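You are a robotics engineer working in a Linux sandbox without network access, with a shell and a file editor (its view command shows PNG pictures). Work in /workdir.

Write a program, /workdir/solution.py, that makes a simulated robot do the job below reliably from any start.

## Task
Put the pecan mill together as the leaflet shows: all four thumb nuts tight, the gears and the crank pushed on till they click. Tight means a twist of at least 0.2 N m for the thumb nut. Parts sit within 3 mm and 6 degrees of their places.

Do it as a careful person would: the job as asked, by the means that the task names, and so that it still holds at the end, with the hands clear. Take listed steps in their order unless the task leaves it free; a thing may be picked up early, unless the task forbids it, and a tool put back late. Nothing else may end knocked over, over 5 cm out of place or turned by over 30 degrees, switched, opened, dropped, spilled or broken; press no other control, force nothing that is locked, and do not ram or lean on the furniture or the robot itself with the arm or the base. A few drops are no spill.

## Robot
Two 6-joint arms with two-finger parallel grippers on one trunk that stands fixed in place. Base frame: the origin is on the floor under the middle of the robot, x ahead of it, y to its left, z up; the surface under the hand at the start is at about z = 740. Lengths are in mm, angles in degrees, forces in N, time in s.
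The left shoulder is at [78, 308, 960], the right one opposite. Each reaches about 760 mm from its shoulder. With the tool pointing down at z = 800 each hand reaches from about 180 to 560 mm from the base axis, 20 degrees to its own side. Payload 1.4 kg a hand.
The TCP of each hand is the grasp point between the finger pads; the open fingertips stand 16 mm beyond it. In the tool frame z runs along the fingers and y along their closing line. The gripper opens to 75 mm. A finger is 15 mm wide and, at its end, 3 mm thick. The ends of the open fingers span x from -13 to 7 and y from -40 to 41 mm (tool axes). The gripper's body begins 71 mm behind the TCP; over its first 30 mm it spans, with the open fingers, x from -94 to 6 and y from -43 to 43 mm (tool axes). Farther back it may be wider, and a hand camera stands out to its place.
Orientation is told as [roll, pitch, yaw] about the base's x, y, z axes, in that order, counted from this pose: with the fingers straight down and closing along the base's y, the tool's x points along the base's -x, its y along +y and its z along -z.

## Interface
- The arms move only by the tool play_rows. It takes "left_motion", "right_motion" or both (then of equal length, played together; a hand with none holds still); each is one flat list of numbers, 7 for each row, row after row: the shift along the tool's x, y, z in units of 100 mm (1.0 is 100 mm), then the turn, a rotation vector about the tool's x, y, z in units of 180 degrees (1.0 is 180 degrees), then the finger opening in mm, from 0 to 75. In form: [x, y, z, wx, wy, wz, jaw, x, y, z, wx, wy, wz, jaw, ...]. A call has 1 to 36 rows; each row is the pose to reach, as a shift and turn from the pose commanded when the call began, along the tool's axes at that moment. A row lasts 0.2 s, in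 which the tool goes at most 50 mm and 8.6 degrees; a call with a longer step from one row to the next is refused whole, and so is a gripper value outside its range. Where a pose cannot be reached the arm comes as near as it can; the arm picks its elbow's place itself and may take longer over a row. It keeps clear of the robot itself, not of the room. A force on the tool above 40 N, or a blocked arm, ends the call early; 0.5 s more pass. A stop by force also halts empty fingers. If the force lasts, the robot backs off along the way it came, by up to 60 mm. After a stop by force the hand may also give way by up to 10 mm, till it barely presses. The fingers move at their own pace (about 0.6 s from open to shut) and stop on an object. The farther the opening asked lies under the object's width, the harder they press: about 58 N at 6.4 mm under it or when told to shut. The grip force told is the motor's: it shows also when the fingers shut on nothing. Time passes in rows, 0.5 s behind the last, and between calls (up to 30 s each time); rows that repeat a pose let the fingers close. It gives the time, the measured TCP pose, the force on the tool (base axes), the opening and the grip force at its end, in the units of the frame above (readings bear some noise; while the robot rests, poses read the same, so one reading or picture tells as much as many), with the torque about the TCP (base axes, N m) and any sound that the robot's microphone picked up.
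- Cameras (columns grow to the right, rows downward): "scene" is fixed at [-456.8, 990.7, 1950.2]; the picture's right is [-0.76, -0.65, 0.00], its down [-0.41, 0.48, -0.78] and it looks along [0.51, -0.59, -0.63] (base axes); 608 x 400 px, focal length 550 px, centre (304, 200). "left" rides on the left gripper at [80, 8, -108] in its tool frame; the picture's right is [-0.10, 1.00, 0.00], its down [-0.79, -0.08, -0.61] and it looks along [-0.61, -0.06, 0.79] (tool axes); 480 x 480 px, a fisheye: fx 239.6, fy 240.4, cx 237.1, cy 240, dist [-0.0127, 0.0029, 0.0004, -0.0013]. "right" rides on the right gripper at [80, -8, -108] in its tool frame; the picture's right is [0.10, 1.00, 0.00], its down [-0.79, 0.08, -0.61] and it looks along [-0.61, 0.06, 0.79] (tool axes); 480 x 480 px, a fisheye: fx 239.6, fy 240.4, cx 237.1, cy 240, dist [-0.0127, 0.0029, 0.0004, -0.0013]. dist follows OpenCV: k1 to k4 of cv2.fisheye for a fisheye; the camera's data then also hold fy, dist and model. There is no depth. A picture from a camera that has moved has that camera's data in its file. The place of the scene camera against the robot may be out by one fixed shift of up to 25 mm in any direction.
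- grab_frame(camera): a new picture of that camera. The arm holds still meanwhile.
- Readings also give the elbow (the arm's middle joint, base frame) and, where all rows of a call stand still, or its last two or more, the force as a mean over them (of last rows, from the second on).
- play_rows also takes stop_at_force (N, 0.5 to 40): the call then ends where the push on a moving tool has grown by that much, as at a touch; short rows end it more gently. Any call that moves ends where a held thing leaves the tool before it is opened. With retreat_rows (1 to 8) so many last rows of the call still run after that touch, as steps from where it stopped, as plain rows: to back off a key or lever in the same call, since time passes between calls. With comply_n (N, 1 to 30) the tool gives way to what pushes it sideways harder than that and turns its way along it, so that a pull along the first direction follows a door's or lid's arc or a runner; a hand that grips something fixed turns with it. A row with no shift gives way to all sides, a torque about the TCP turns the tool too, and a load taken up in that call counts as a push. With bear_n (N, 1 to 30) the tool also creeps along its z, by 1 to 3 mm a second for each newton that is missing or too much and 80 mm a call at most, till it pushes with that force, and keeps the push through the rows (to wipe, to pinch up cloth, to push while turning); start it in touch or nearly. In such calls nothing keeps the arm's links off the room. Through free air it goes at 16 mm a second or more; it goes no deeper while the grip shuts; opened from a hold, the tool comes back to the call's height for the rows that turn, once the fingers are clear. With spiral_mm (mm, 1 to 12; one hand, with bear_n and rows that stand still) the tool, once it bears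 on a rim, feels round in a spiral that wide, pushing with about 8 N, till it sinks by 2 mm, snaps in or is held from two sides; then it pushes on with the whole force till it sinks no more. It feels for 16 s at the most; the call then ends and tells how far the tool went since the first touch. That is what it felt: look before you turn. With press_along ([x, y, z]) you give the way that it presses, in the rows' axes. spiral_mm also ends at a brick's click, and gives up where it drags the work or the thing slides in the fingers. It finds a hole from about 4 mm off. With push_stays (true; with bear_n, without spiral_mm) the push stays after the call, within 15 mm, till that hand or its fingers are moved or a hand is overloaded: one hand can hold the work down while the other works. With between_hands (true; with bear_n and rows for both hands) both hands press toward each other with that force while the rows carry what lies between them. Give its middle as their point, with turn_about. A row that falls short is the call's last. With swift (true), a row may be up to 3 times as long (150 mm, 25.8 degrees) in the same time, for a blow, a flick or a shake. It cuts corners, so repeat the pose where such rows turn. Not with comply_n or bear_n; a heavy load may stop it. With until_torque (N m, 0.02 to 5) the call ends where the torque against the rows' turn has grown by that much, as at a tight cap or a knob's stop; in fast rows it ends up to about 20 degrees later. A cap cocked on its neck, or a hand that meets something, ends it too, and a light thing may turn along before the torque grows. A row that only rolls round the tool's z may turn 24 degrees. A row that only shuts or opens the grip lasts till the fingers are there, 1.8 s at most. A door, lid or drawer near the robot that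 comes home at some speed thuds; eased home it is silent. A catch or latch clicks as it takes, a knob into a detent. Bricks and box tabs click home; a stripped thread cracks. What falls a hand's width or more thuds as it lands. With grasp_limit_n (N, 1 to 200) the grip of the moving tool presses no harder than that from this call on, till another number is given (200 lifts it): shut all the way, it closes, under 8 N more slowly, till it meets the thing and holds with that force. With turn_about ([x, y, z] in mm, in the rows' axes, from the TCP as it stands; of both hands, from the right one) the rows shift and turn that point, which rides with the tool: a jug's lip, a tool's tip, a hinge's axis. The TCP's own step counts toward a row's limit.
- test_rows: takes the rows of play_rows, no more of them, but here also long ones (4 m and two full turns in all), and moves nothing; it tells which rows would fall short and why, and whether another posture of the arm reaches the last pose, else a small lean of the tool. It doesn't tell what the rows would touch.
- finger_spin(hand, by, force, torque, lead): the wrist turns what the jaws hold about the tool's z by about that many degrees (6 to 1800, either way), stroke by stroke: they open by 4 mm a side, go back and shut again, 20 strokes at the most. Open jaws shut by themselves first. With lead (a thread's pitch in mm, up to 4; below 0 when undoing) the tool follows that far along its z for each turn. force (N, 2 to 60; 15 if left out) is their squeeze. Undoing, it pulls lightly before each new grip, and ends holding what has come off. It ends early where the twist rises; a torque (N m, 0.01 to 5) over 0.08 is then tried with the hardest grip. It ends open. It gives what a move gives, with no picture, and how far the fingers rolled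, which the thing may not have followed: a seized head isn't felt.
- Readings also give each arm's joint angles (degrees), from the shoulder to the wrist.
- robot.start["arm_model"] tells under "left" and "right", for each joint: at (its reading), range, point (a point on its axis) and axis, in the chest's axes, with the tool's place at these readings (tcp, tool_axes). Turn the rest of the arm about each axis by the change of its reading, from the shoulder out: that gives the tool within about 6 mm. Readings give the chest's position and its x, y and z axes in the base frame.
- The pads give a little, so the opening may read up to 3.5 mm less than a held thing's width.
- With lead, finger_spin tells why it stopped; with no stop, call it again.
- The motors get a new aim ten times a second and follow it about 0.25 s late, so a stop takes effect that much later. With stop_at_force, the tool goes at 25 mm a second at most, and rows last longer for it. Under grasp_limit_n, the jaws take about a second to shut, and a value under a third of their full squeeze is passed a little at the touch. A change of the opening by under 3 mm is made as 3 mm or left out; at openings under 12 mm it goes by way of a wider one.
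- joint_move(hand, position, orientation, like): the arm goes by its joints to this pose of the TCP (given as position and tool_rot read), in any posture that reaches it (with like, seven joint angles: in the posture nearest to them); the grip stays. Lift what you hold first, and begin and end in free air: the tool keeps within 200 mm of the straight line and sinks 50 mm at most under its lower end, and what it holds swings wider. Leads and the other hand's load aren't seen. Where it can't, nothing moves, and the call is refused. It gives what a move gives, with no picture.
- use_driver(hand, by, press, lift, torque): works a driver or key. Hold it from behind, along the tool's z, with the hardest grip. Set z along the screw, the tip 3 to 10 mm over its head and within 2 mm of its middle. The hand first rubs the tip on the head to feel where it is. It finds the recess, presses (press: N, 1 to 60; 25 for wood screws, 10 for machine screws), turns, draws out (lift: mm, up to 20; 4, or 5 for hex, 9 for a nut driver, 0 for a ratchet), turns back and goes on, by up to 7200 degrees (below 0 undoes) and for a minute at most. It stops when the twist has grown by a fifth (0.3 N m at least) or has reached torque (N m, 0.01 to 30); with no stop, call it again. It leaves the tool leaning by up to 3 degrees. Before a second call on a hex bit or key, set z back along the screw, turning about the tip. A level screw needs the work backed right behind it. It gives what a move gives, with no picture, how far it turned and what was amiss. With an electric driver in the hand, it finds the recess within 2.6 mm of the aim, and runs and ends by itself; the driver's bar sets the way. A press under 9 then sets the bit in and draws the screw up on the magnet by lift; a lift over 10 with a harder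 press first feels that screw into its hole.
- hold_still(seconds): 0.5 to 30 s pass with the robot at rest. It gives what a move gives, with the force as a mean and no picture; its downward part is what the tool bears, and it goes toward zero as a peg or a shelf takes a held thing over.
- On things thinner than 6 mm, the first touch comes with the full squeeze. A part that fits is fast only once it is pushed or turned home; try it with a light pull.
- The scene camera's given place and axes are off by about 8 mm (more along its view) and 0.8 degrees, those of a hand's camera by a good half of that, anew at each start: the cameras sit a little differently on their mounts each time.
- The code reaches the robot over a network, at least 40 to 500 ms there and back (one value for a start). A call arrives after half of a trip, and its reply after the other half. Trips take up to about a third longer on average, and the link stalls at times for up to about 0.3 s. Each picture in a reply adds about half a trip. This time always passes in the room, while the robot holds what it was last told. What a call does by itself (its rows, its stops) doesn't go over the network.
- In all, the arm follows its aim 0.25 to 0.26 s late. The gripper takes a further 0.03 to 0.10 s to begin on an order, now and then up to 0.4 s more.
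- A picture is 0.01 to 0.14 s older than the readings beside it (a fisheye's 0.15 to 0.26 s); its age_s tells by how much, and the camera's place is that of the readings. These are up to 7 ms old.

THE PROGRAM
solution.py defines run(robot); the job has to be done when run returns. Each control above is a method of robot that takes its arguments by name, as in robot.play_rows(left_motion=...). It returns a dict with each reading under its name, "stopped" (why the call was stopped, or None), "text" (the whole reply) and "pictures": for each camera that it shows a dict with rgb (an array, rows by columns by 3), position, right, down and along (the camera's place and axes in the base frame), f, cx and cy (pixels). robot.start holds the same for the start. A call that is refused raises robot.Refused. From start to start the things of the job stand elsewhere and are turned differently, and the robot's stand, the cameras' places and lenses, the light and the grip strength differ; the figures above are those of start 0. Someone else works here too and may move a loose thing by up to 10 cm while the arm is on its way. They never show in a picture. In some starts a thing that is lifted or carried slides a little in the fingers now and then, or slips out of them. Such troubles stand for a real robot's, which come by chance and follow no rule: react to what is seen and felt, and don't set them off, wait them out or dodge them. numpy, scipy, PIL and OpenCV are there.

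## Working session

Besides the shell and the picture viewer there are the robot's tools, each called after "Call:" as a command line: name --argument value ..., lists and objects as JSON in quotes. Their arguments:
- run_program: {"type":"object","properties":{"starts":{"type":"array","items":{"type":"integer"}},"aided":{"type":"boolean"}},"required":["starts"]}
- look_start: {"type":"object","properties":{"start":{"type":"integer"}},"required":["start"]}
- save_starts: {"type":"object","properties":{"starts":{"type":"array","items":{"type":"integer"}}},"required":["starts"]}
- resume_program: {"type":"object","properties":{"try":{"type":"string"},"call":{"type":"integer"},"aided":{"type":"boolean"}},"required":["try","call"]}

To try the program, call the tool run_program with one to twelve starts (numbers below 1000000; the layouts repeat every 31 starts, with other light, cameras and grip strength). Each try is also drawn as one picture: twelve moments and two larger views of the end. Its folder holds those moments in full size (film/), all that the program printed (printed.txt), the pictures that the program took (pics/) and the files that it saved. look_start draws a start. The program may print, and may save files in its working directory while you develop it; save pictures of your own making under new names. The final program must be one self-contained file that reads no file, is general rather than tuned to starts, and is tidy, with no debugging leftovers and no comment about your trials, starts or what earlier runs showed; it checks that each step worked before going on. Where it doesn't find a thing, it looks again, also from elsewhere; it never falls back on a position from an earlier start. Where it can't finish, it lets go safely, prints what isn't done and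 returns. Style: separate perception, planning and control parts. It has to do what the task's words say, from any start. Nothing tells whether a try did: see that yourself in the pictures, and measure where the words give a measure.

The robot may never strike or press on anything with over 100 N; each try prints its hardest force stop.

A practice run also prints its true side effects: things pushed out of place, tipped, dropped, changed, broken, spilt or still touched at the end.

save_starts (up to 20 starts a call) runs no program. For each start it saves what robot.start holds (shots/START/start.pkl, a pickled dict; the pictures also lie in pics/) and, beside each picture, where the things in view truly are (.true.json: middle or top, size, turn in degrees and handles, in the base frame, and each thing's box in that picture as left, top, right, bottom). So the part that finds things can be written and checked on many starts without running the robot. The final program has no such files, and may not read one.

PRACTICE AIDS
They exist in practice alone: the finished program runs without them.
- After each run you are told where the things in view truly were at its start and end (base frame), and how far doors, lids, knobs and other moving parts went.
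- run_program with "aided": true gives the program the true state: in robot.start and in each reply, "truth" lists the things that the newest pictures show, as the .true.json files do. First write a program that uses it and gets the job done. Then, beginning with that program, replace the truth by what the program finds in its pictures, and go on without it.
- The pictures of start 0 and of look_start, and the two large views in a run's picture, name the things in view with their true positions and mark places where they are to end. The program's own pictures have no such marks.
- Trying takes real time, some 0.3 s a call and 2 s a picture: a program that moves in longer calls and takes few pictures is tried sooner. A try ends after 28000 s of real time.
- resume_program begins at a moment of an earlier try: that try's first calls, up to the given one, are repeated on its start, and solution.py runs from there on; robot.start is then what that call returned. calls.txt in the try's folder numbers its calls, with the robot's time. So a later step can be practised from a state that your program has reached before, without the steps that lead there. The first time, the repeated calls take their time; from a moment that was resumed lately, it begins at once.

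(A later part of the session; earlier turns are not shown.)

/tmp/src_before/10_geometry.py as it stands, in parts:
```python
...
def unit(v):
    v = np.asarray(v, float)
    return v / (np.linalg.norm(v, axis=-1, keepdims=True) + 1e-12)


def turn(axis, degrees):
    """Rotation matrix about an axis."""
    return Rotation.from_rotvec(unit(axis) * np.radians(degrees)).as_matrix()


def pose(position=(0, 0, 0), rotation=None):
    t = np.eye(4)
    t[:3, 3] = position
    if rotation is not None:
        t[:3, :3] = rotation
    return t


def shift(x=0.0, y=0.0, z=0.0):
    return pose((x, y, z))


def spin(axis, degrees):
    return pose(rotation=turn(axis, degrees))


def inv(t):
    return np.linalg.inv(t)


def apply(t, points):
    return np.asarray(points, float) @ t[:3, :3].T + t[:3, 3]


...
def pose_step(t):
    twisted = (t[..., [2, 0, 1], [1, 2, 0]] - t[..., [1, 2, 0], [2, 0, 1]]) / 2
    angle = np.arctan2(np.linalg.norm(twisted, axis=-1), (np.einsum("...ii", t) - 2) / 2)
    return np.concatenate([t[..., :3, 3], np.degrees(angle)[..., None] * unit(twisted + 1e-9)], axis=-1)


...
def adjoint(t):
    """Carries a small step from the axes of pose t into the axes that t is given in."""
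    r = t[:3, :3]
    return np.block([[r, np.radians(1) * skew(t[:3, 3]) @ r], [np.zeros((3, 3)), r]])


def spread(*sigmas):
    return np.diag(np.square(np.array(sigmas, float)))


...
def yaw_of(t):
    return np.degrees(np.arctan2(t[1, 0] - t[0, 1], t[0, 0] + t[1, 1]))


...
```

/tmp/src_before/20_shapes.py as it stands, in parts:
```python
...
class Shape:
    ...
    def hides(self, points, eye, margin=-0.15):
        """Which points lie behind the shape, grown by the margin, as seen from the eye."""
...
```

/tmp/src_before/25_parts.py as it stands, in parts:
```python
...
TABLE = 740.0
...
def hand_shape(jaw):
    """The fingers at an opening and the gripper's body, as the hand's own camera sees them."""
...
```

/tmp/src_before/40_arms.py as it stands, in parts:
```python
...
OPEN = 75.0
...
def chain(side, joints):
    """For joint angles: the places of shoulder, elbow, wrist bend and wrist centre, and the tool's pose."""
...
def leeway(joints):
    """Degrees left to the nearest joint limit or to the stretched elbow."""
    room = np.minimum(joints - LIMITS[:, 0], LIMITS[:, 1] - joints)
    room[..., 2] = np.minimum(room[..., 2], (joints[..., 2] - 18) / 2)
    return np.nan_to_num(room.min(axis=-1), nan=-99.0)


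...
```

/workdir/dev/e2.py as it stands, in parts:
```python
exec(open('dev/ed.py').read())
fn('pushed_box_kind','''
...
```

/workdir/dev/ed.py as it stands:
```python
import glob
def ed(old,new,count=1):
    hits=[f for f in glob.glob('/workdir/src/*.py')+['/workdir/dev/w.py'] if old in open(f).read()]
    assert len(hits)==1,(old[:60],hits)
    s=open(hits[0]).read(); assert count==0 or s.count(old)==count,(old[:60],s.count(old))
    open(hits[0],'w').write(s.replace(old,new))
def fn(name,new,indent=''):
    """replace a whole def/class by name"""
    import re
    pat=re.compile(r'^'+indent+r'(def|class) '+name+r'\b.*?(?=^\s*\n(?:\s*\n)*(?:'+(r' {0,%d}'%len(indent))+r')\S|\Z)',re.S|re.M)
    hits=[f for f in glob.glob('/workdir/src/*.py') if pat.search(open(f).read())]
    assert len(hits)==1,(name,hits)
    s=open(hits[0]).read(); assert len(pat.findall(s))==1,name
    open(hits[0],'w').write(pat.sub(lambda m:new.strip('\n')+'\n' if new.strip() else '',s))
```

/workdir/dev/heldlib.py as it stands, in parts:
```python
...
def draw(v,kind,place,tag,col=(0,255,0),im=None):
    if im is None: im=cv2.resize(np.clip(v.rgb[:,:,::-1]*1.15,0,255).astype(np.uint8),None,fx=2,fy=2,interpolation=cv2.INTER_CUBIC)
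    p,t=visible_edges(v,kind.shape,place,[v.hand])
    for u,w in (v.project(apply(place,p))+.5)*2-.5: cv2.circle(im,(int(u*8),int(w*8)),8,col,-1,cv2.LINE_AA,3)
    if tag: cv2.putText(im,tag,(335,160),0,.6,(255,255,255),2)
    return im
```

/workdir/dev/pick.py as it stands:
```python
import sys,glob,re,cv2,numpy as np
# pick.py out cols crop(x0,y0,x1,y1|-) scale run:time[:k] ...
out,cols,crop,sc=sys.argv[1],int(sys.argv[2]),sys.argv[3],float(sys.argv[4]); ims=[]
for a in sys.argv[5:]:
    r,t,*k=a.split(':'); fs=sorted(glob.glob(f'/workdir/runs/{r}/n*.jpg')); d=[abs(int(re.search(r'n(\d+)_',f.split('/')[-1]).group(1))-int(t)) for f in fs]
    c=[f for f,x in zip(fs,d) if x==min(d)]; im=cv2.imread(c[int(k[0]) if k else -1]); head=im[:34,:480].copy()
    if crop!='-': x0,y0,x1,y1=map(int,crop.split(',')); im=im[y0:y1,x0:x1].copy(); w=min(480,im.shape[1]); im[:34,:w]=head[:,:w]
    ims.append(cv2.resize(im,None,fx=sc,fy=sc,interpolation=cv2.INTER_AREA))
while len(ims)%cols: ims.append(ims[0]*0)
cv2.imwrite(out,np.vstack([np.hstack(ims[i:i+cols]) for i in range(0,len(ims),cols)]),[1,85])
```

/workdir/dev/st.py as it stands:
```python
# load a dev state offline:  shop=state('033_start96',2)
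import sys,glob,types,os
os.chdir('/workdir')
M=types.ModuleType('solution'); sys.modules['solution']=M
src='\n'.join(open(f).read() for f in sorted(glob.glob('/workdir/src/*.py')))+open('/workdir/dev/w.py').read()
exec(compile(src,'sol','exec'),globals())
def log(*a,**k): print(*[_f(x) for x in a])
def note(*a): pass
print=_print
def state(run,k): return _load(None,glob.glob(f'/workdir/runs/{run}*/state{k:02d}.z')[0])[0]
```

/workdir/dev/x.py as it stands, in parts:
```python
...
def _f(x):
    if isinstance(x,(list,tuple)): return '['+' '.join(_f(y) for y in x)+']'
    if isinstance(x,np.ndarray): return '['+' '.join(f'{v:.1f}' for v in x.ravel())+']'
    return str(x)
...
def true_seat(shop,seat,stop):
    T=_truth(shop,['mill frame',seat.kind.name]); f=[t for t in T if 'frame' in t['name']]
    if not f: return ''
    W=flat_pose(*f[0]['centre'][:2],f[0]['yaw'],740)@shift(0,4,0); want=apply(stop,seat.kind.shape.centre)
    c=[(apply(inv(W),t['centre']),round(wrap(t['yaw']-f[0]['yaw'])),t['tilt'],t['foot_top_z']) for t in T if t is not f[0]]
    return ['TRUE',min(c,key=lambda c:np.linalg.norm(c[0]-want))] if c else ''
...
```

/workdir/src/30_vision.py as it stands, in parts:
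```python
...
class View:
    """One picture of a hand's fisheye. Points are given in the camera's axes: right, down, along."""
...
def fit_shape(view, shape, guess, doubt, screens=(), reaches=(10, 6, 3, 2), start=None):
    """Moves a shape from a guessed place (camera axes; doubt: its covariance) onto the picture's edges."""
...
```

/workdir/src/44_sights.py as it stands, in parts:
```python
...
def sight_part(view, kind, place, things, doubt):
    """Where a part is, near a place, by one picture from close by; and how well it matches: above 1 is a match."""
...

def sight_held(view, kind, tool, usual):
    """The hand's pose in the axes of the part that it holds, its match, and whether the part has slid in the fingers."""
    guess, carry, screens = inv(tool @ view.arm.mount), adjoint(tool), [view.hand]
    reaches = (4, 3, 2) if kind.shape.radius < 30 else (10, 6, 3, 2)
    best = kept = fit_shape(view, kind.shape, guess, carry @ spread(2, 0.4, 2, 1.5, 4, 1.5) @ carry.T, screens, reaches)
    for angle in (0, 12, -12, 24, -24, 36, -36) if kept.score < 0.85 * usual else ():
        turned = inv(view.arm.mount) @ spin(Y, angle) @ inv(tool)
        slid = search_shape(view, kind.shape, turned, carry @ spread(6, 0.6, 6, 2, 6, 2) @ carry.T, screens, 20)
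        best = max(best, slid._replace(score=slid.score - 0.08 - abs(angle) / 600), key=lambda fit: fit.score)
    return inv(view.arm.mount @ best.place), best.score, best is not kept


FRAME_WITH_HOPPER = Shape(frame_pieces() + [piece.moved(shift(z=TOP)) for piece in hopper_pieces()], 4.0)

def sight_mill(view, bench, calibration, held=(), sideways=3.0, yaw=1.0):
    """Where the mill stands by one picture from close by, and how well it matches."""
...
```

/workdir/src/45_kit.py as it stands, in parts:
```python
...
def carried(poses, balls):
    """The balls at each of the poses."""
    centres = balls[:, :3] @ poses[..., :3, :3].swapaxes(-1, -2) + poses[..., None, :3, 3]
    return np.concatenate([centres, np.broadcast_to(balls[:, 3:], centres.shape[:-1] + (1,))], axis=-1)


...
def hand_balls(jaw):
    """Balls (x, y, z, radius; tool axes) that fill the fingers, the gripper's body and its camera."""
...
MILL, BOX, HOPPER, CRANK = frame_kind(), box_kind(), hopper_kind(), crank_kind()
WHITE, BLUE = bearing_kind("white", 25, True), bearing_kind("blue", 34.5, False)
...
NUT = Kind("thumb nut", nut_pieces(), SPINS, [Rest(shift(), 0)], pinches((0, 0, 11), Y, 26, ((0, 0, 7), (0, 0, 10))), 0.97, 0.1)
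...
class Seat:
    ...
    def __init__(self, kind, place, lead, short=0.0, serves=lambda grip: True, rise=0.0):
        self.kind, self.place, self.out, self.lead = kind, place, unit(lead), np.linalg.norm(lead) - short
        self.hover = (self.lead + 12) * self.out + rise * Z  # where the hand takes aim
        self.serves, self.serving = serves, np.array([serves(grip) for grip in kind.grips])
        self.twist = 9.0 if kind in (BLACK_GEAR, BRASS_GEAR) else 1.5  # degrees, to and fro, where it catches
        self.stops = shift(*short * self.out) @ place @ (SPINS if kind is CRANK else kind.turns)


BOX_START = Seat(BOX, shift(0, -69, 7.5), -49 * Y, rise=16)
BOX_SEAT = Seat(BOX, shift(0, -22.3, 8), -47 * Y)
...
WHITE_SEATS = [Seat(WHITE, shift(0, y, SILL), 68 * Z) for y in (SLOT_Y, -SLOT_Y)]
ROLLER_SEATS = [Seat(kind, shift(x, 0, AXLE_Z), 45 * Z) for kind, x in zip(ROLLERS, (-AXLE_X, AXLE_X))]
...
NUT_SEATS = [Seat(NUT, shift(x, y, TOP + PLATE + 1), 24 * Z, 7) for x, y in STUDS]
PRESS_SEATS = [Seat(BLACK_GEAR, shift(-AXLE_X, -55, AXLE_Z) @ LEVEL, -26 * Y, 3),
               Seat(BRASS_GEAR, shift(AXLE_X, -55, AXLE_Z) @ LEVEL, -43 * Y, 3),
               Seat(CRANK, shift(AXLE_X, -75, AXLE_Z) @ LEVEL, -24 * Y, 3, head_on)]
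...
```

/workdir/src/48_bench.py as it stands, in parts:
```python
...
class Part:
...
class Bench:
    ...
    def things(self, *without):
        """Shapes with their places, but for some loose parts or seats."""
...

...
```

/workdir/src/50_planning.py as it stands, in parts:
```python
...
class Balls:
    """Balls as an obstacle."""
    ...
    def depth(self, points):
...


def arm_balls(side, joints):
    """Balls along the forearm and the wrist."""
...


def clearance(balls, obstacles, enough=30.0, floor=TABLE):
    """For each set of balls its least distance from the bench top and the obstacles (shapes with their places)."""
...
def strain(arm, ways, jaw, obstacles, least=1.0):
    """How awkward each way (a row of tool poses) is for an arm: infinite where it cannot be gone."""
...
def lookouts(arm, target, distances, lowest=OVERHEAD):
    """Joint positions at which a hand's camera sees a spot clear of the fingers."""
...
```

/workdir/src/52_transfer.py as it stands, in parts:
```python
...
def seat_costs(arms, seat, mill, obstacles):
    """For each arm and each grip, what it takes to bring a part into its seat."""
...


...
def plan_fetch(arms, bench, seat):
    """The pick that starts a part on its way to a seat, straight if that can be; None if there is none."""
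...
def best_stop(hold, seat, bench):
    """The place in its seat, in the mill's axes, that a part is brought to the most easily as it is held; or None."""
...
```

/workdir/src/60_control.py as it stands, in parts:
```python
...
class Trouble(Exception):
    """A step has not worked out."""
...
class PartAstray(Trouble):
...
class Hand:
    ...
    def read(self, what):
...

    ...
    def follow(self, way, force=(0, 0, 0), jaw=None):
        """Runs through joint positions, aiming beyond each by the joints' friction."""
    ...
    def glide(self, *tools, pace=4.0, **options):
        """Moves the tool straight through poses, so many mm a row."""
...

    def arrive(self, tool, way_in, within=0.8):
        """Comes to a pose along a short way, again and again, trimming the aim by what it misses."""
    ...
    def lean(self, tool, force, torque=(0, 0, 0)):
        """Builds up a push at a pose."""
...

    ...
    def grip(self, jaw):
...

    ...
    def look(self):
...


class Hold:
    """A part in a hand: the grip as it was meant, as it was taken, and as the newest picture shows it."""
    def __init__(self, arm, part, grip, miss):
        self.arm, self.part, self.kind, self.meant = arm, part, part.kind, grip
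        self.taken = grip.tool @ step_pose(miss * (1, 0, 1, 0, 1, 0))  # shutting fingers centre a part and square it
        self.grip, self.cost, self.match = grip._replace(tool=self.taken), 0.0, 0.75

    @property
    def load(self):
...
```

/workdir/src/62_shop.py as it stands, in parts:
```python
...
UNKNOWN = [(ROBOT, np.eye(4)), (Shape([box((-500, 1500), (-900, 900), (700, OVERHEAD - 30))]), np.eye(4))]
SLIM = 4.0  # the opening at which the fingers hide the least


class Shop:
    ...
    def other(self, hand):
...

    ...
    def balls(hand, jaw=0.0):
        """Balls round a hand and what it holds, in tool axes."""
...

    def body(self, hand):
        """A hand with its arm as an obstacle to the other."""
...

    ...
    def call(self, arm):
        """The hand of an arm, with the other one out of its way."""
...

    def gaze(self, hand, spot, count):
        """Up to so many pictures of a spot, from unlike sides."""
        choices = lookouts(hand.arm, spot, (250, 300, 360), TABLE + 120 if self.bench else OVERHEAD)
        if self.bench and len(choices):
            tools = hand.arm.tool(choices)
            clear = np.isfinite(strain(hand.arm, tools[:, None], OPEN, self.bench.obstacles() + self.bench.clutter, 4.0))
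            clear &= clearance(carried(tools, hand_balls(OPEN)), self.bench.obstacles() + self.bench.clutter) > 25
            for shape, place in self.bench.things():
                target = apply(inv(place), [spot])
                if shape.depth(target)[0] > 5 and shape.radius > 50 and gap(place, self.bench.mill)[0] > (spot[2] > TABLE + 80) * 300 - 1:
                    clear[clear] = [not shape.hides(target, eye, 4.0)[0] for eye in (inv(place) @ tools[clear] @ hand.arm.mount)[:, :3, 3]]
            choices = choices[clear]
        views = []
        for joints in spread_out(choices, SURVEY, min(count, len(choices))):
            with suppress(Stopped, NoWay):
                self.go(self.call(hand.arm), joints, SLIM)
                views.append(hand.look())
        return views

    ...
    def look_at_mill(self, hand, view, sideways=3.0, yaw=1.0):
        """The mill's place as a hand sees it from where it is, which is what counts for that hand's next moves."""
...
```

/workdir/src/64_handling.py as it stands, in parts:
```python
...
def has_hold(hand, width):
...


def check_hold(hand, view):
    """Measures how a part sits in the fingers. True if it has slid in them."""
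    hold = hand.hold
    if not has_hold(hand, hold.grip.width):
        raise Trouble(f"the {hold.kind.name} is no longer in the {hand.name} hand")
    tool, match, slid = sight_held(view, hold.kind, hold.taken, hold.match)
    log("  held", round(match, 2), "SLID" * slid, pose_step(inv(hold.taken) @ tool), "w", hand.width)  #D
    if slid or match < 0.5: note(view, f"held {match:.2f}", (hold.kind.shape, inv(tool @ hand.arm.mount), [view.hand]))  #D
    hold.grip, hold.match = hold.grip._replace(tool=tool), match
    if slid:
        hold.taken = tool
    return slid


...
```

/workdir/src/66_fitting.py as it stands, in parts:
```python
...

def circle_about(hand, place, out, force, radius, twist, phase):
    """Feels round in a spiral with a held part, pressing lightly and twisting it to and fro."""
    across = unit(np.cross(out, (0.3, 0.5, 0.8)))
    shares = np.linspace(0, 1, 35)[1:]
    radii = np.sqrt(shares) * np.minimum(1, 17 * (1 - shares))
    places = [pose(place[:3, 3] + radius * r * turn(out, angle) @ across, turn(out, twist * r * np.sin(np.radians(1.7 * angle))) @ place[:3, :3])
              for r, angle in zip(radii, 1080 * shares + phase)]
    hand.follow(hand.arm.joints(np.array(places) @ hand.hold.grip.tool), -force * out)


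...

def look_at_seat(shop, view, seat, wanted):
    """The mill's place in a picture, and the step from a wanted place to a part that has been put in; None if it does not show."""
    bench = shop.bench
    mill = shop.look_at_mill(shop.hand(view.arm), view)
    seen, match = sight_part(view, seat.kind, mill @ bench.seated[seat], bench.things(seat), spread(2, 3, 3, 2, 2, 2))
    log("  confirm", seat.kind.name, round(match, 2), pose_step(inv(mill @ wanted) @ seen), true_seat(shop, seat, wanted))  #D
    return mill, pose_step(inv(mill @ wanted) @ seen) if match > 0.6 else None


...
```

```bash
cd /workdir; python3 - <<'E'
exec(open('dev/ed.py').read())
fn('circle_about','',0) if 0 else None
s=open('src/66_fitting.py').read()
a=s.index('def circle_about('); b=s.index('def look_at_seat(')
new='''HOPS = (0, 3, -3, 6, 0, -6)  # mm toward the camera, which tells a held part's distance the least


class Insertion:
    """A held part on its way into a seat."""

    def __init__(self, hand, seat, mill, stop):
        self.hand, self.seat, self.grip = hand, seat, hand.hold.grip.tool
        self.goal, self.out, self.probes = mill @ stop, mill[:3, :3] @ seat.out, 0
        self.across = unit(np.cross(self.out, (self.goal @ self.grip @ hand.arm.mount - self.goal)[:3, 3] + 0.1 * X))

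    @property
    def short(self):
        return self.out @ (self.hand.tool @ inv(self.grip) - self.goal)[:3, 3]

    def go(self, short):
        self.hand.glide(shift(*short * self.out) @ self.goal @ self.grip, pace=2.5)

    def probe(self, hop, short):
        """Hops aside and feels round in a spiral, pressing lightly and twisting to and fro. True if the part sinks."""
        step, shares = hop * np.cross(self.across, self.out), np.linspace(0, 1, 27)[1:]
        place = shift(*step + short * self.out) @ self.goal
        if self.probes:
            self.hand.glide(shift(*4 * self.out) @ self.hand.tool, shift(*4 * self.out) @ place @ self.grip, pace=2)
        places = [pose(place[:3, 3] + 4.5 * r * turn(self.out, angle) @ self.across,
                       turn(self.out, self.seat.twist * r * np.sin(np.radians(1.7 * angle))) @ place[:3, :3])
                  for r, angle in zip(np.sqrt(shares) * np.minimum(1, 13 * (1 - shares)), 810 * shares + 110 * self.probes)]
        self.hand.follow(self.hand.arm.joints(np.array(places) @ self.grip), -min(1.7 + 0.4 * self.probes, 3) * self.out)
        self.probes += 1
        log("  probe", hop, round(self.short, 1), self.goal[:3, :3].T @ (self.hand.tool @ inv(self.grip) - shift(*short * self.out) @ self.goal)[:3, 3])  #D
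        if self.short < short - 3:
            self.goal = shift(*step) @ self.goal
        return self.short < short - 3

    def feel_in(self):
        """Lets the part in along its way, feeling round wherever it catches. True if it gets there."""
        for _ in range(30):
            aim = max(self.short - 8, -3)
            self.go(aim)
            short = self.short
            log("  in", round(aim, 1), round(short, 1), self.goal[:3, :3].T @ (self.hand.tool @ inv(self.grip) - shift(*short * self.out) @ self.goal)[:3, 3])  #D
            if short > max(aim + 4, 2):
                if not any(self.probe(hop, short) for hop in HOPS[:6 if short > self.seat.play else 1] if self.probes < 10):
                    break
            elif aim == -3:
                break
        return self.short < self.seat.play

    def draw_out(self):
        """Draws the part back out with a light pull. False if it sticks."""
        while (short := self.short) < self.seat.lead - 4:
            self.go(min(short + 10, self.seat.lead + 3))
            log("  out", round(self.short, 1))  #D
            if self.short < short + 2:
                return False
        return True


def take_aim(shop, hand):
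    """Measures the held part and the mill in one picture, and gives the mill's place."""
    view = hand.look()
    if check_hold(hand, view):
        raise Trouble(f"the {hand.hold.kind.name} has slid in the fingers")
    return shop.look_at_mill(hand, view)


def look_from_aside(shop, hand, mill):
    """Lets the other hand measure a held part against the mill. A hand's own camera tells its distance and lean but roughly."""
    hold, helper, bench = hand.hold, shop.other(hand), shop.bench
    place, fingers = hand.tool @ inv(hold.grip.tool), (hand_shape(round(hand.width)), hand.tool)
    spot = apply(place, hold.kind.shape.centre)
    choices = shop.vantages(helper, spot, (170, 220, 280), bench.things())
    rays = spot - (helper.arm.tool(choices) @ helper.arm.mount)[:, :3, 3]
    merits = abs(unit(rays) @ hand.tool[:3, 1]) - np.linalg.norm(rays, axis=1) / 600
    for joints in choices[np.argsort(-merits)[:30:10]]:
        with suppress(NoWay, Stopped):
            shop.go(helper, joints, SLIM)
            view = helper.look()
            there, mill_match = sight_mill(view, bench, shop.calibration, [(hold.kind.shape, place), fingers])
            tool, match = sight_grip(view, hold.kind, hold.grip.tool, there @ inv(mill) @ hand.tool, fingers[0], bench.things())
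            log("  aside", round(merits.max(), 2), round(mill_match, 2), round(match, 2), pose_step(inv(hold.grip.tool) @ tool))  #D
            if mill_match > 0.45 and match > 0.75:
                hold.grip, hold.taken, hold.doubt = hold.grip._replace(tool=tool), tool, 0.3
                return


def insert(shop, hand, seat, stop):
    """Brings a held part to its stop. Gives the mill's place as the hand sees it."""
    hold, mill, mouth = hand.hold, shop.bench.mill, seat.lead * seat.out
    log("insert", seat.kind.name, hand.name, "z", (mill @ stop @ hold.grip.tool)[:3, 2])  #D

    def out_by(step):
        return mill @ shift(*step) @ stop @ hold.grip.tool

    shop.go(shop.call(hand.arm), out_by(seat.hover))
    for again in range(3):
        mill = take_aim(shop, hand)
        if again or hold.doubt > 1:
            look_from_aside(shop, hand, mill)
        hand.arrive(out_by(0.7 * mouth + 0.3 * seat.hover), 0.7 * mill[:3, :3] @ (mouth - seat.hover))
        mill = take_aim(shop, hand)
        hand.glide(out_by(0.2 * mouth + 0.8 * seat.hover), out_by(mouth), pace=3)
        log("  mouth", apply(inv(mill) @ hand.tool @ inv(hold.grip.tool), seat.kind.shape.centre), true_seat(shop, seat, shift(*mouth) @ stop))  #D
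        insertion = Insertion(hand, seat, mill, stop)
        with suppress(Stopped):
            if insertion.feel_in():
                return mill
        if not has_hold(hand, hold.grip.width):
            raise PartAstray(Part(seat.kind, mill @ stop))
        if not insertion.draw_out():
            return mill
        hand.glide(out_by(seat.hover), pace=3)
    raise Trouble(f"the {seat.kind.name} does not go in")


'''
open('src/66_fitting.py','w').write(s[:a]+new+s[b:])
ed('''def sight_held(view, kind, tool, usual):
    """The hand's pose in the axes of the part that it holds, its match, and whether the part has slid in the fingers."""
    guess, carry, screens = inv(tool @ view.arm.mount), adjoint(tool), [view.hand]
    reaches = (4, 3, 2) if kind.shape.radius < 30 else (10, 6, 3, 2)
    best = kept = fit_shape(view, kind.shape, guess, carry @ spread(2, 0.4, 2, 1.5, 4, 1.5) @ carry.T, screens, reaches)
''','''def sight_held(view, kind, tool, doubt, usual):
    """The hand's pose in the axes of the part that it holds, its match, and whether the part has slid in the fingers.

    The doubt says how far the given pose may be out along the camera's line of sight, and in its lean.
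    """
    guess, carry, screens = inv(tool @ view.arm.mount), adjoint(tool @ spin(Y, -36)), [view.hand]
    reaches, doubt = (4, 3, 2) if kind.shape.radius < 30 else (10, 6, 3, 2), min(doubt, 1)
    best = kept = fit_shape(view, kind.shape, guess, carry @ spread(2, 0.5, 1.4 * doubt, 1.5, 3 * doubt, 1.5) @ carry.T, screens, reaches)
''')
ed('''FRAME_WITH_HOPPER = ''','''def sight_grip(view, kind, grip, tool, fingers, things):
    """The pose of another hand, which stands at a tool pose, in the axes of the part that it holds; and its match."""
    doubt = adjoint(grip) @ spread(5, 1, 5, 1.5, 5, 1.5) @ adjoint(grip).T
    seen, match = max((sight_part(view, kind, tool @ spin(Y, angle) @ inv(grip), things + [(fingers, tool)], doubt)
                       for angle in (0, 7, -7, 14, -14)), key=lambda sight: sight[1])
    return inv(seen) @ tool, match


FRAME_WITH_HOPPER = ''')
ed('''sight_held(view, hold.kind, hold.taken, hold.match)''','''sight_held(view, hold.kind, hold.taken, hold.doubt, hold.match)''')
ed('''        hold.taken = tool
    return slid''','''        hold.taken, hold.doubt = tool, 2.0
    return slid''')
ed('''        self.grip, self.cost, self.match = grip._replace(tool=self.taken), 0.0, 0.75
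''','''        self.grip, self.cost, self.match = grip._replace(tool=self.taken), 0.0, 0.75
        self.doubt = 2.0 if part.kind in (WHITE, BLUE) else 1.0  # bearings show only their narrow sides
''')
s=open('src/62_shop.py').read()
a=s.index('    def gaze(self'); b=s.index('        views = []\n        for joints in spread_out')
s=s[:a]+'''    def vantages(self, hand, spot, distances, screens):
        """Joint positions, well clear of all that is known, at which a hand sees a spot past some screens."""
        choices = lookouts(hand.arm, spot, distances, TABLE + 120)
        tools, obstacles = hand.arm.tool(choices), self.bench.obstacles() + self.bench.clutter
        obstacles += [self.body(other) for other in self.hands if other.hold]
        clear = np.isfinite(strain(hand.arm, tools[:, None], OPEN, obstacles, 4.0))
        clear &= clearance(carried(tools, hand_balls(OPEN)), obstacles) > 25
        for shape, place in screens:
            target = apply(inv(place), [spot])
            if shape.depth(target)[0] > 5 and shape.radius > 50:
                clear[clear] = [not shape.hides(target, eye, 4.0)[0] for eye in (inv(place) @ tools[clear] @ hand.arm.mount)[:, :3, 3]]
        return choices[clear]

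    def gaze(self, hand, spot, count):
        """Up to so many pictures of a spot, from unlike sides."""
        if self.bench:
            choices = self.vantages(hand, spot, GAZE, self.bench.things() if spot[2] < TABLE + 80 else [])
        else:
            choices = lookouts(hand.arm, spot, GAZE)
'''+s[b:]
s=s.replace("SLIM = 4.0  # the opening at which the fingers hide the least\n","SLIM = 4.0  # the opening at which the fingers hide the least\nGAZE = (250, 300, 360)  # distances to look from\n")
open('src/62_shop.py','w').write(s)
ed('''        self.twist = 9.0''','''        self.play = {BOX: 8.0, WHITE: 7.0, BLUE: 7.0, HOPPER: 6.0, NUT: 4.5}.get(kind, 3.5)  # nothing can stop it so little short
        self.twist = 9.0''')
E
cat > dev/aside.py <<'E'
exec(open('/workdir/dev/st.py').read())
import time
for run in ('034_start98','034_start100','037_start95','037_start96','037_start97','037_start103','037_start105','037_start99','037_start101','037_start104'):
    shop=state(run,4); b=shop.bench; out=[]
    for seat in WHITE_SEATS+ROLLER_SEATS[:1]+NUT_SEATS[:2]+PRESS_SEATS[:1]:
        c=seat_costs(shop.arms,seat,b.mill,b.obstacles()); s,k=np.unravel_index(c.argmin(),c.shape)
        hand=shop.hands[s]; hold=Hold(hand.arm,Part(seat.kind,np.eye(4)),seat.kind.grips[k],np.zeros(6)); stop=best_stop(hold,seat,b)
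        if stop is None: out.append('none'); continue
        tool=b.mill@shift(*seat.hover)@stop@hold.grip.tool; j=hand.arm.joints(tool); helper=shop.other(hand)
        for h in shop.hands: h.hold=None
        hand.hold=hold; shop.body=lambda h,hand=hand,tool=tool,j=j:(Balls(np.vstack([carried(tool,shop.balls(hand)),arm_balls(hand.side,j)])),np.eye(4))
        spot=apply(tool@inv(hold.grip.tool),seat.kind.shape.centre); t=time.time()
        ch=shop.vantages(helper,spot,(170,220,280),b.things())
        if not len(ch): out.append('0'); continue
        rays=spot-(helper.arm.tool(ch)@helper.arm.mount)[:,:3,3]; m=abs(unit(rays)@tool[:3,1])-np.linalg.norm(rays,axis=1)/600; i=m.argmax()
        out.append(f'{len(ch)}:{abs(unit(rays[i])@tool[:3,1]):.2f}@{np.linalg.norm(rays[i]):.0f}')
    print(run,b.mill[:2,3].round(),round(yaw_of(b.mill)),out,round(time.time()-t,1))
E
python3 dev/aside.py
```

```text
034_start98 [407. 125.] -165 ['18:0.95@280', '19:0.95@280', '17:0.95@280', '74:0.96@220', '57:0.90@220', '45:0.61@280'] 0.1
034_start100 [421. 166.] 179 ['22:0.96@280', '21:0.96@280', '17:0.96@280', '21:0.95@280', '32:0.95@280', '12:0.43@280'] 0.1
037_start95 [460.  75.] -74 ['25:0.95@280', '30:0.94@280', '31:0.93@220', '24:0.95@220', '72:0.95@220', '71:1.00@220'] 0.4
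037_start96 [459.  76.] -118 ['30:0.96@280', '23:0.72@280', '61:0.96@220', '16:0.93@220', '66:0.95@220', '107:0.97@170'] 0.2
037_start97 [384.  -5.] 179 ['22:0.96@280', '19:0.96@280', '31:0.96@220', '53:0.89@220', '31:0.95@280', '68:0.66@220'] 0.2
037_start103 [428. 198.] 44 ['7:0.87@280', '4:0.87@280', '20:0.87@220', '22:0.94@280', '9:0.96@220', '131:0.95@170'] 0.4
037_start105 [479. 125.] -91 ['34:0.82@220', '34:0.84@280', '73:0.86@220', '6:0.93@280', '30:0.92@220', '5:0.68@280'] 0.3
037_start99 [482.  94.] -90 ['40:0.94@280', '37:0.83@220', '119:0.94@220', '38:0.95@220', '73:0.95@220', '20:0.85@280'] 0.4
037_start101 [459.  91.] -73 ['18:0.95@280', '26:0.95@280', '22:0.95@280', '19:0.86@220', '109:0.96@220', '68:0.99@220'] 0.3
037_start104 [484. -55.] -105 ['36:0.95@280', '34:0.95@280', '79:0.95@220', '91:0.91@220', '14:0.96@220', '45:0.95@280'] 0.4
```

```bash
cd /workdir; grep -v -E "  (drag|in|held|mill) " runs/037_start102/log.txt | cut -c1-210 | head -60
```

```text
    0 STEP 0 finding the parts calls 0 cpu 1
  160 stock [542.8 36.3] 1 lacking [white bearing] [[-1.2 -0.6 -1.1 1.3 3.5 -1.2 0.2 1.0 0.8 -0.5 -0.9 0.0 -0.4 0.1] [1.5 -0.0 -1.6 -4.0 -1.7 0.4 0.1 0.9 1.6 1.0 -1.6 0.1 -0.4 -0.1]]
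  234 search 0 33 [[white bearing [531.0 167.0 739.0] 1.19]] doubtful []
  234 STEP 1 standing the frame within reach calls 70 cpu 29
  234 shove [480.0 -100.0] -90 18 [thumb nut hopper hopper lid]
  234 take thumb nut [397.0 -16.0 740.0] -1 cost 1.6 jaw 40 z [0.0 -0.0 -1.0]
  263   see thumb nut 1.19 [3.3 0.2 -0.4 0.1 0.1 -0.0]
  265   see thumb nut 1.14 [-0.7 0.5 0.9 0.3 0.2 0.0]
  269   shut [-0.9 0.2 -0.1 0.1 0.1 -0.1] w 23.9
  272 lay thumb nut [352.0 -12.0 740.0]
  282   down [1.6 0.9 -0.8 0.2 -0.4 -0.1]
  289 take hopper [609.0 -151.0 740.0] -1 cost 0.7 jaw 17.2 z [0.1 0.8 -0.6]
  295   see hopper 1.39 [-2.7 -1.3 -0.7 -0.3 -0.3 -0.5]
  298   see hopper 1.38 [3.0 0.9 -0.9 0.1 0.2 0.3]
  302   shut [1.4 1.1 0.2 -0.1 0.0 0.2] w 2.7
  304 lay hopper [688.0 -168.0 740.0]
  312   down [2.3 -0.2 -1.2 0.2 -0.4 -0.2]
  318 take hopper lid [462.0 -134.0 740.0] -1 cost 0.4 jaw 38 z [0.4 0.7 -0.6]
  323   see hopper lid 1.01 [4.0 -2.9 -3.4 -0.3 -0.4 0.4]
  326   see hopper lid 1.01 [3.0 1.1 -0.9 0.1 -0.4 -0.1]
  330   shut [-0.2 -0.2 -0.5 -0.0 -0.2 0.1] w 22.4
  332 lay hopper lid [556.0 -264.0 740.0]
  343   down [-3.2 -0.5 -3.9 -0.1 0.7 -0.0]
  349 drag 1 18 18 18 to [480.0 -100.0] -90
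  464 shove [480.0 -100.0] -90 3 []
  464 drag -1 6 3 3 to [480.0 -100.0] -90
  505 shove [483.0 -99.0] -90 2 []
  505 STEP 2 box calls 217 cpu 44
  505 take catch box [419.0 187.0 740.0] 1 cost 5.0 jaw 17.2 z [-0.0 0.2 -1.0]
  521   see catch box 1.16 [-1.1 0.9 1.5 -0.9 0.3 -0.6]
  524   see catch box 1.15 [2.4 -1.1 -1.3 0.7 -0.0 0.6]
  528   shut [2.4 0.7 -26.9 0.0 2.3 0.6] w 0.0
  534 TROUBLE the catch box is not where it was @put_in>fetch>take>close_in
  573 search 0 3 [] doubtful []
  622 search 1 9 [[catch box [426.0 184.0 740.0] 1.16]] doubtful []
  622 take catch box [426.0 184.0 740.0] 1 cost 5.1 jaw 17.2 z [-0.0 0.2 -1.0]
  632   see catch box 1.14 [3.2 4.0 1.8 -0.4 0.3 0.3]
  635   see catch box 1.14 [-0.0 -1.0 -1.0 -0.0 -0.1 -0.1]
  639   shut [1.6 -2.0 -26.6 0.6 1.3 0.6] w 0.0
  644 TROUBLE the catch box is not where it was @put_in>fetch>take>close_in
  685 search 0 3 [] doubtful []
  724 search 1 9 [[catch box [412.0 194.0 740.0] 1.12]] doubtful []
  724 take catch box [412.0 194.0 740.0] 1 cost 2.5 jaw 17.2 z [0.0 0.2 -1.0]
  733   see catch box 1.16 [1.2 3.5 2.7 -0.5 0.7 0.1]
  736   see catch box 1.1 [0.7 -0.9 -1.4 -0.1 -0.2 -0.2]
  740   shut [0.9 -0.3 0.0 -0.3 0.2 0.0] w 3.2
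  742 insert catch box left z [0.0 -0.2 -1.0]
  790   confirm catch box 1.08 [-1.2 3.2 1.2 -1.5 -1.0 -0.1] [TRUE [[-0.7 -66.1 30.0] -1 0 [748.0 792.0]]]
  790 STEP 3 push calls 309 cpu 64
  801 push right [0.8 -0.3 -0.6] 0.9
  814   confirm catch box 1.24 [-2.4 -45.0 -5.3 -1.8 -0.1 -1.1] [TRUE [[-0.6 -68.1 31.0] -1 5 [743.0 798.0]]]
  825   confirm catch box 0.85 [-7.7 -3.6 -8.8 -3.5 0.8 -6.1] [TRUE [[-5.2 -76.4 30.0] -7 5 [742.0 798.0]]]
  825   pushed -10.0 [-7.7 -3.6 -8.8 -3.5 0.8 -6.1]
  825 STEP 4 white calls 320 cpu 65
  825 take white bearing [398.0 82.0 739.0] -1 cost 5.1 jaw 24 z [0.0 0.5 -0.9]
  839   see white bearing 1.29 [-5.4 -2.6 3.3 0.3 0.5 0.3]
  841   see white bearing 1.2 [9.5 2.8 -4.5 -0.2 -1.4 -0.8]
  846   shut [0.6 -0.7 -0.1 0.1 0.2 0.2] w 9.3
  848 lay white bearing [388.0 48.0 740.0]
  855   STOP right at [42.9 21.0 94.8 22.8 83.0 -12.6] rows [44.1 43.5 80.7 36.5 72.5 -37.3] [42.7 40.4 95.0 22.3 83.0 -12.2] [stopped in row 26 (right hand): the held thing left the tool; the commanded pose is
```

```bash
cd /workdir; grep -h -E "confirm catch|pushed|push (l|r)" runs/037_start*/log.txt | cut -c1-140; python3 dev/pick.py v/a.jpg 3 - 0.62 037_start102:524 037_start102:635 037_start102:790 037_start102:814 037_start102:825 037_start102:841
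```

```text
  565   confirm catch box 1.24 [1.3 0.7 2.7 -1.2 -0.5 1.2] [TRUE [[2.1 -66.0 30.0] 0 0 [748.0 792.0]]]
  565 push left [-0.0 -0.8 -0.6] 0.6
  574   confirm catch box 1.33 [0.6 -45.4 0.6 -1.0 -0.1 -0.3] [TRUE [[2.1 -66.0 30.0] 0 0 [748.0 792.0]]]
  584   confirm catch box 1.29 [0.7 0.9 -0.4 0.4 -0.8 0.2] [TRUE [[1.3 -23.0 30.0] 1 0 [748.0 792.0]]]
  584   pushed 1.3 [0.7 0.9 -0.4 0.4 -0.8 0.2]
  411   confirm catch box 1.31 [-0.4 1.2 -1.4 -0.7 0.6 0.5] [TRUE [[0.5 -67.6 30.0] 1 0 [748.0 792.0]]]
  420 push right [0.7 0.2 -0.6] 0.7
  437   confirm catch box 1.53 [0.6 -47.3 4.1 -0.1 1.0 -1.0] [TRUE [[0.5 -67.6 30.0] 1 0 [748.0 792.0]]]
  448   confirm catch box 1.62 [3.3 -7.8 4.8 1.3 -0.5 -1.5] [TRUE [[-0.2 -22.7 30.0] 0 0 [748.0 792.0]]]
  448   pushed -5.4 [3.3 -7.8 4.8 1.3 -0.5 -1.5]
  790   confirm catch box 1.08 [-1.2 3.2 1.2 -1.5 -1.0 -0.1] [TRUE [[-0.7 -66.1 30.0] -1 0 [748.0 792.0]]]
  801 push right [0.8 -0.3 -0.6] 0.9
  814   confirm catch box 1.24 [-2.4 -45.0 -5.3 -1.8 -0.1 -1.1] [TRUE [[-0.6 -68.1 31.0] -1 5 [743.0 798.0]]]
  825   confirm catch box 0.85 [-7.7 -3.6 -8.8 -3.5 0.8 -6.1] [TRUE [[-5.2 -76.4 30.0] -7 5 [742.0 798.0]]]
  825   pushed -10.0 [-7.7 -3.6 -8.8 -3.5 0.8 -6.1]
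  423   confirm catch box 1.34 [2.0 11.3 0.3 1.9 -0.9 -0.0] [TRUE [[1.8 -56.3 30.0] 1 0 [748.0 792.0]]]
  433 push right [0.2 0.7 -0.7] 2.3
  441   confirm catch box 1.2 [-1.6 -37.6 1.3 0.0 -0.4 -0.4] [TRUE [[1.8 -56.3 30.0] 1 0 [748.0 792.0]]]
  452   confirm catch box 1.27 [-4.0 -2.3 0.7 -0.2 -0.4 1.9] [TRUE [[0.6 -22.4 30.0] 0 0 [748.0 792.0]]]
  452   pushed -5.2 [-4.0 -2.3 0.7 -0.2 -0.4 1.9]
  422   confirm catch box 1.23 [-1.6 2.9 1.4 -1.8 -0.4 -1.3] [TRUE [[-1.3 -64.9 30.0] -1 0 [748.0 792.0]]]
  431 push left [0.7 -0.2 -0.6] 0.5
  443   confirm catch box 1.46 [0.3 -52.2 5.1 1.9 -0.6 -3.3] [TRUE [[-1.3 -64.9 30.0] -1 0 [748.0 792.0]]]
  455   confirm catch box 1.67 [-1.8 -9.4 3.6 1.8 0.1 -1.1] [TRUE [[-1.0 -21.7 30.0] 0 0 [748.0 792.0]]]
  455   pushed 1.8 [-1.8 -9.4 3.6 1.8 0.1 -1.1]
  341   confirm catch box 1.13 [2.2 6.2 0.6 -0.2 -0.7 1.3] [TRUE [[2.0 -64.0 30.0] 1 0 [748.0 792.0]]]
  341 push left [0.8 0.3 -0.6] 1.1
  363   confirm catch box 1.39 [5.5 -50.2 5.1 1.7 0.1 -5.3] [TRUE [[2.0 -64.0 30.0] 1 0 [748.0 792.0]]]
  373   confirm catch box 1.63 [5.7 -9.4 2.1 1.6 -0.2 -4.1] [TRUE [[-0.0 -22.0 30.0] 0 0 [748.0 792.0]]]
  373   pushed 1.4 [5.7 -9.4 2.1 1.6 -0.2 -4.1]
  440   confirm catch box 1.0 [1.6 5.9 1.7 -0.6 0.1 1.2] [TRUE [[1.7 -63.4 30.0] 0 0 [748.0 792.0]]]
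  440 push left [0.4 -0.1 -0.9] 1.6
  445   confirm catch box 1.04 [1.0 -42.7 2.0 -0.6 -0.2 0.3] [TRUE [[1.7 -63.4 30.0] 0 0 [748.0 792.0]]]
  455   confirm catch box 1.11 [-0.6 -1.6 1.5 -0.6 0.7 1.8] [TRUE [[1.4 -22.3 30.0] 0 0 [748.0 792.0]]]
  455   pushed -2.9 [-0.6 -1.6 1.5 -0.6 0.7 1.8]
  694   confirm catch box 1.4 [2.2 3.7 -0.8 0.1 -0.1 2.2] [TRUE [[2.1 -65.7 30.0] 2 0 [748.0 792.0]]]
  703 push right [0.3 -0.2 -0.9] 1.6
  716   confirm catch box 1.32 [0.4 -44.3 0.0 -1.4 -3.1 0.9] [TRUE [[2.1 -65.7 30.0] 2 0 [748.0 792.0]]]
  726   confirm catch box 1.14 [-1.7 0.6 -0.4 0.6 -0.0 -0.1] [TRUE [[-1.7 -22.5 30.0] 0 0 [748.0 792.0]]]
  726   pushed -1.5 [-1.7 0.6 -0.4 0.6 -0.0 -0.1]
  408   confirm catch box 1.28 [0.4 3.8 2.7 -1.1 -1.0 0.3] [TRUE [[0.1 -63.1 30.0] 0 0 [748.0 792.0]]]
  408 push left [-0.0 -0.8 -0.6] 0.5
  421   confirm catch box 1.49 [3.7 -50.4 3.9 0.8 0.9 -1.9] [TRUE [[0.1 -63.1 30.0] 0 0 [748.0 792.0]]]
  431   confirm catch box 1.47 [4.3 -8.7 3.3 2.1 0.3 -3.3] [TRUE [[0.9 -22.0 30.0] 0 0 [748.0 792.0]]]
  431   pushed 1.9 [4.3 -8.7 3.3 2.1 0.3 -3.3]
  511   confirm catch box 1.11 [-0.5 4.3 2.2 -0.1 0.3 1.3] [TRUE [[2.0 -66.0 30.0] 1 0 [748.0 792.0]]]
  519 push right [0.8 -0.0 -0.6] 0.7
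  532   confirm catch box 1.48 [3.0 -50.0 4.2 0.3 0.5 -7.6] [TRUE [[-4.0 -64.0 30.0] -6 0 [748.0 792.0]]]
  542   confirm catch box 1.66 [-3.1 -9.0 2.6 0.1 0.7 0.9] [TRUE [[1.0 -22.0 30.0] 0 0 [748.0 792.0]]]
  542   pushed -1.4 [-3.1 -9.0 2.6 0.1 0.7 0.9]
```

View /workdir/v/a.jpg

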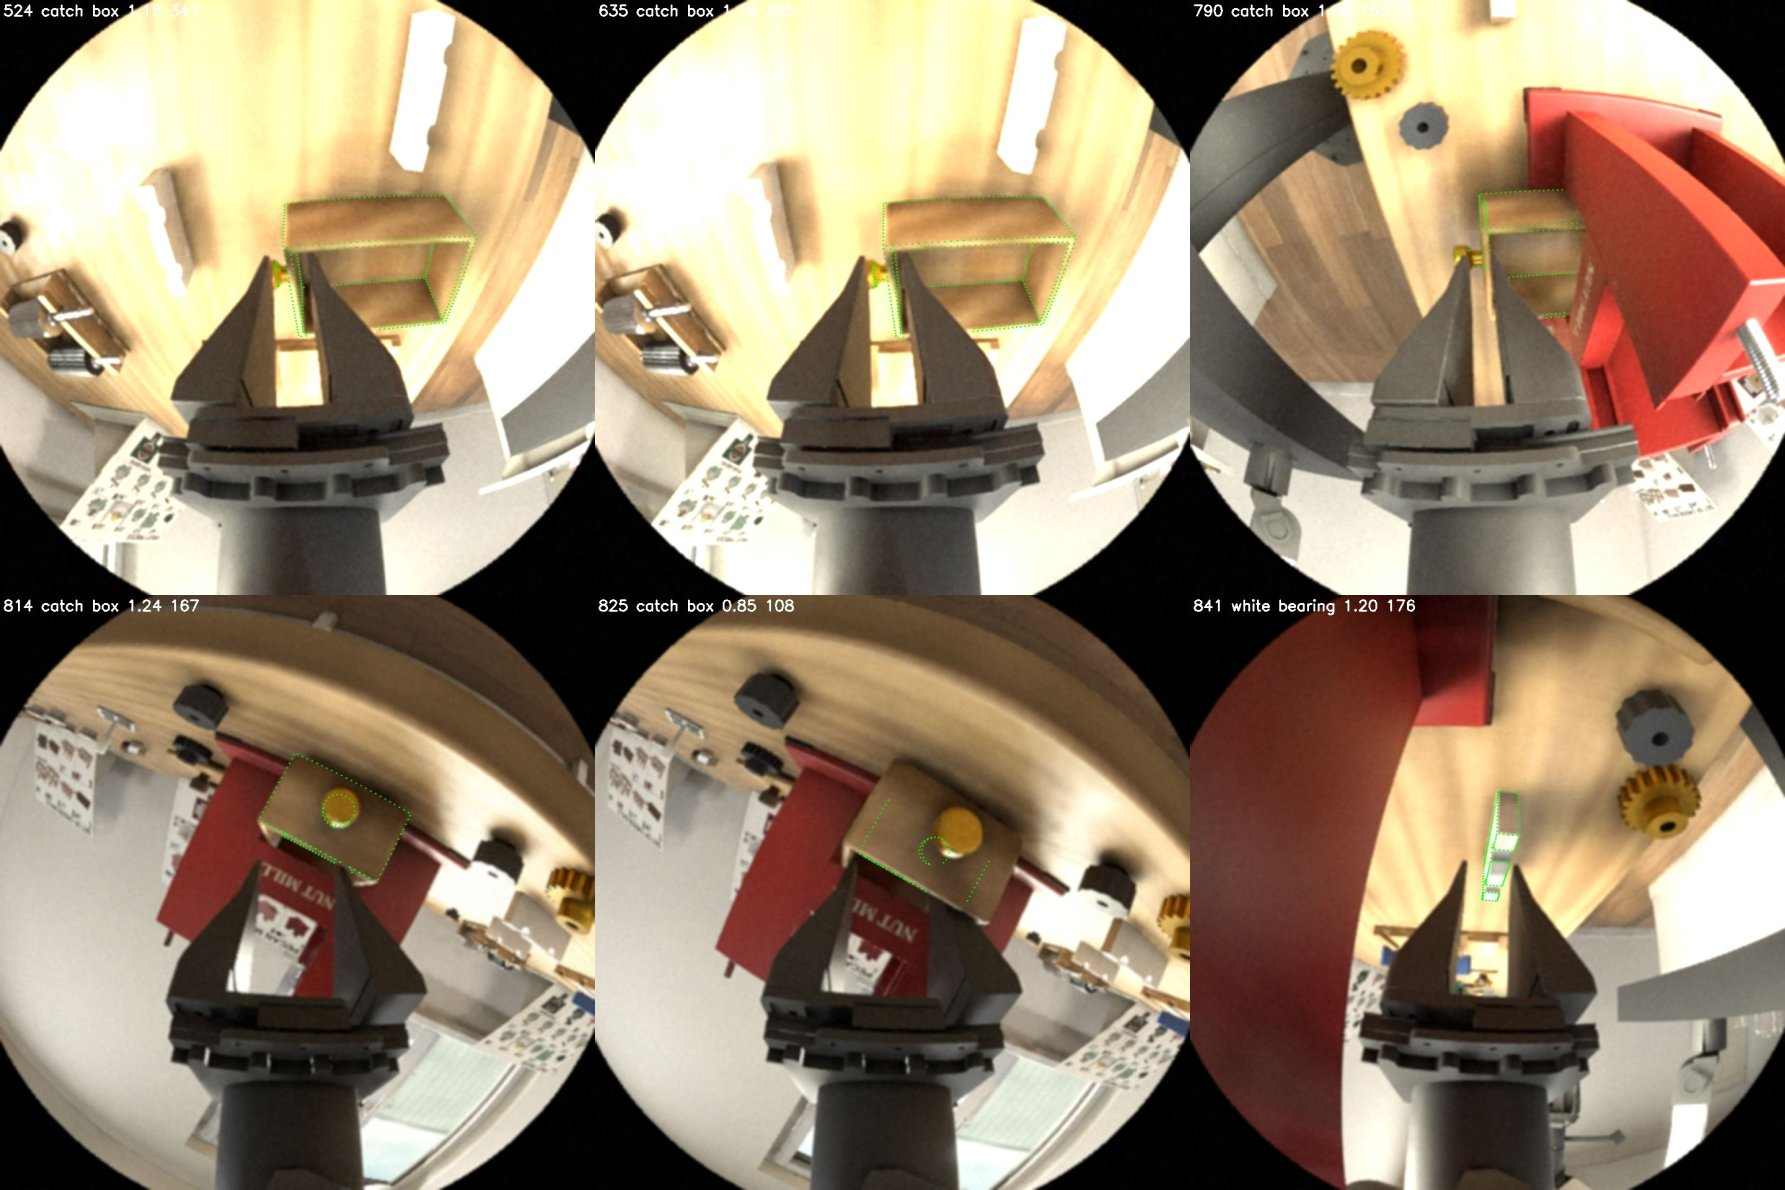

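```bash
cd /workdir; python3 - <<'E'
import json,glob
f=sorted(glob.glob('/workdir/shots/*/pics/*scene*.true.json'))[0]; t=json.load(open(f)); t=t['things'] if isinstance(t,dict) else t
for x in t:
    if 'catch' in x['name']: print(x)
E
cat > dev/q.py <<'E'
exec(open('/workdir/dev/heldlib.py').read())
shop=state('037_start102',2); b=shop.bench; p=plan_fetch(shop.arms,b,BOX_START); tool=p.place@p.grip.tool; j=p.arm.joints(tool)
print(p.cost,_f(j),'leeway',leeway(j),_f(inv(p.part.place)@tool),_f(tool))
for d in (0,27):
  t=tool@shift(z=-d); hb=carried(t,hand_balls(p.jaw)); ab=arm_balls(p.arm.side,p.arm.joints(t))
  print([(round(float(clearance(hb[None],[o])[0])),round(float(clearance(ab[None],[o])[0]))) for o in b.obstacles()+b.clutter])
print(_f(chain(p.arm.side,j)[0]))
ims=[]
for run,t in (('037_start101',448),('037_start104',455),('037_start105',373),('037_start97',431)):
    r='runs/'+run; calls=[l.split() for l in open(r+'/calls.txt') if 'grab_frame' in l]
    pics=sorted([f for f in glob.glob(r+'/pics/*.png') if '/000_' not in f],key=lambda f:int(f.split('/')[-1].split('_')[0]))
    f=[pics[k] for k,c in enumerate(calls) if abs(float(c[1])-t)<1.1 and 'scene' not in pics[k]][-1]; shop=state(run,3); pj=json.load(open(f[:-3]+'json')); pj['rgb']=np.array(Image.open(f).convert('RGB'))
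    v=View(pj,shop.arms['right' in f],42); shop.bench.seated[BOX_START]=BOX_SEAT.place
    m,_=sight_mill(v,shop.bench,shop.calibration); im=draw(v,BOX,inv(v.camera)@m@BOX_SEAT.place,''); ims.append(im[200:600,270:700])
cv2.imwrite('v/a.jpg',np.hstack(ims))
E
python3 dev/q.py
```

```text
{'name': 'catch box', 'centre': [355.0, 104.0, 762.0], 'size': [71.0, 116.0, 44.0], 'yaw': 64.0, 'tilt': 0, 'foot_top_z': [740.0, 784.0], 'box': [278, 238, 303, 274]}
4.968745806420309 [17.3 44.3 91.1 47.4 95.4 114.2] leeway 3.8193466003217367 [-1.0 0.0 0.2 -22.5 0.0 1.0 -0.0 -39.4 -0.2 0.0 -1.0 34.4 0.0 0.0 0.0 1.0] [0.1 -1.0 -0.0 460.7 -1.0 -0.1 0.2 168.7 -0.2 0.0 -1.0 774.5 0.0 0.0 0.0 1.0]
[(19, 30), (19, 30), (19, 30), (19, 30), (19, 30), (19, 30), (19, 30), (19, 30), (19, 30), (19, 30), (19, 30), (19, 30), (19, 30), (19, 30), (19, 30), (1, 30), (19, 30), (19, 30), (19, 30), (19, 30), (19, 30), (19, 30)]
[(30, 30), (30, 30), (30, 30), (30, 30), (30, 30), (30, 30), (30, 30), (30, 30), (30, 30), (30, 30), (30, 30), (30, 30), (30, 30), (30, 30), (30, 30), (3, 30), (30, 30), (30, 30), (30, 30), (30, 30), (30, 30), (30, 30)]
[79.1 294.1 960.0 255.2 239.3 1148.9 460.2 175.4 1016.5 456.6 176.5 942.6]
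```

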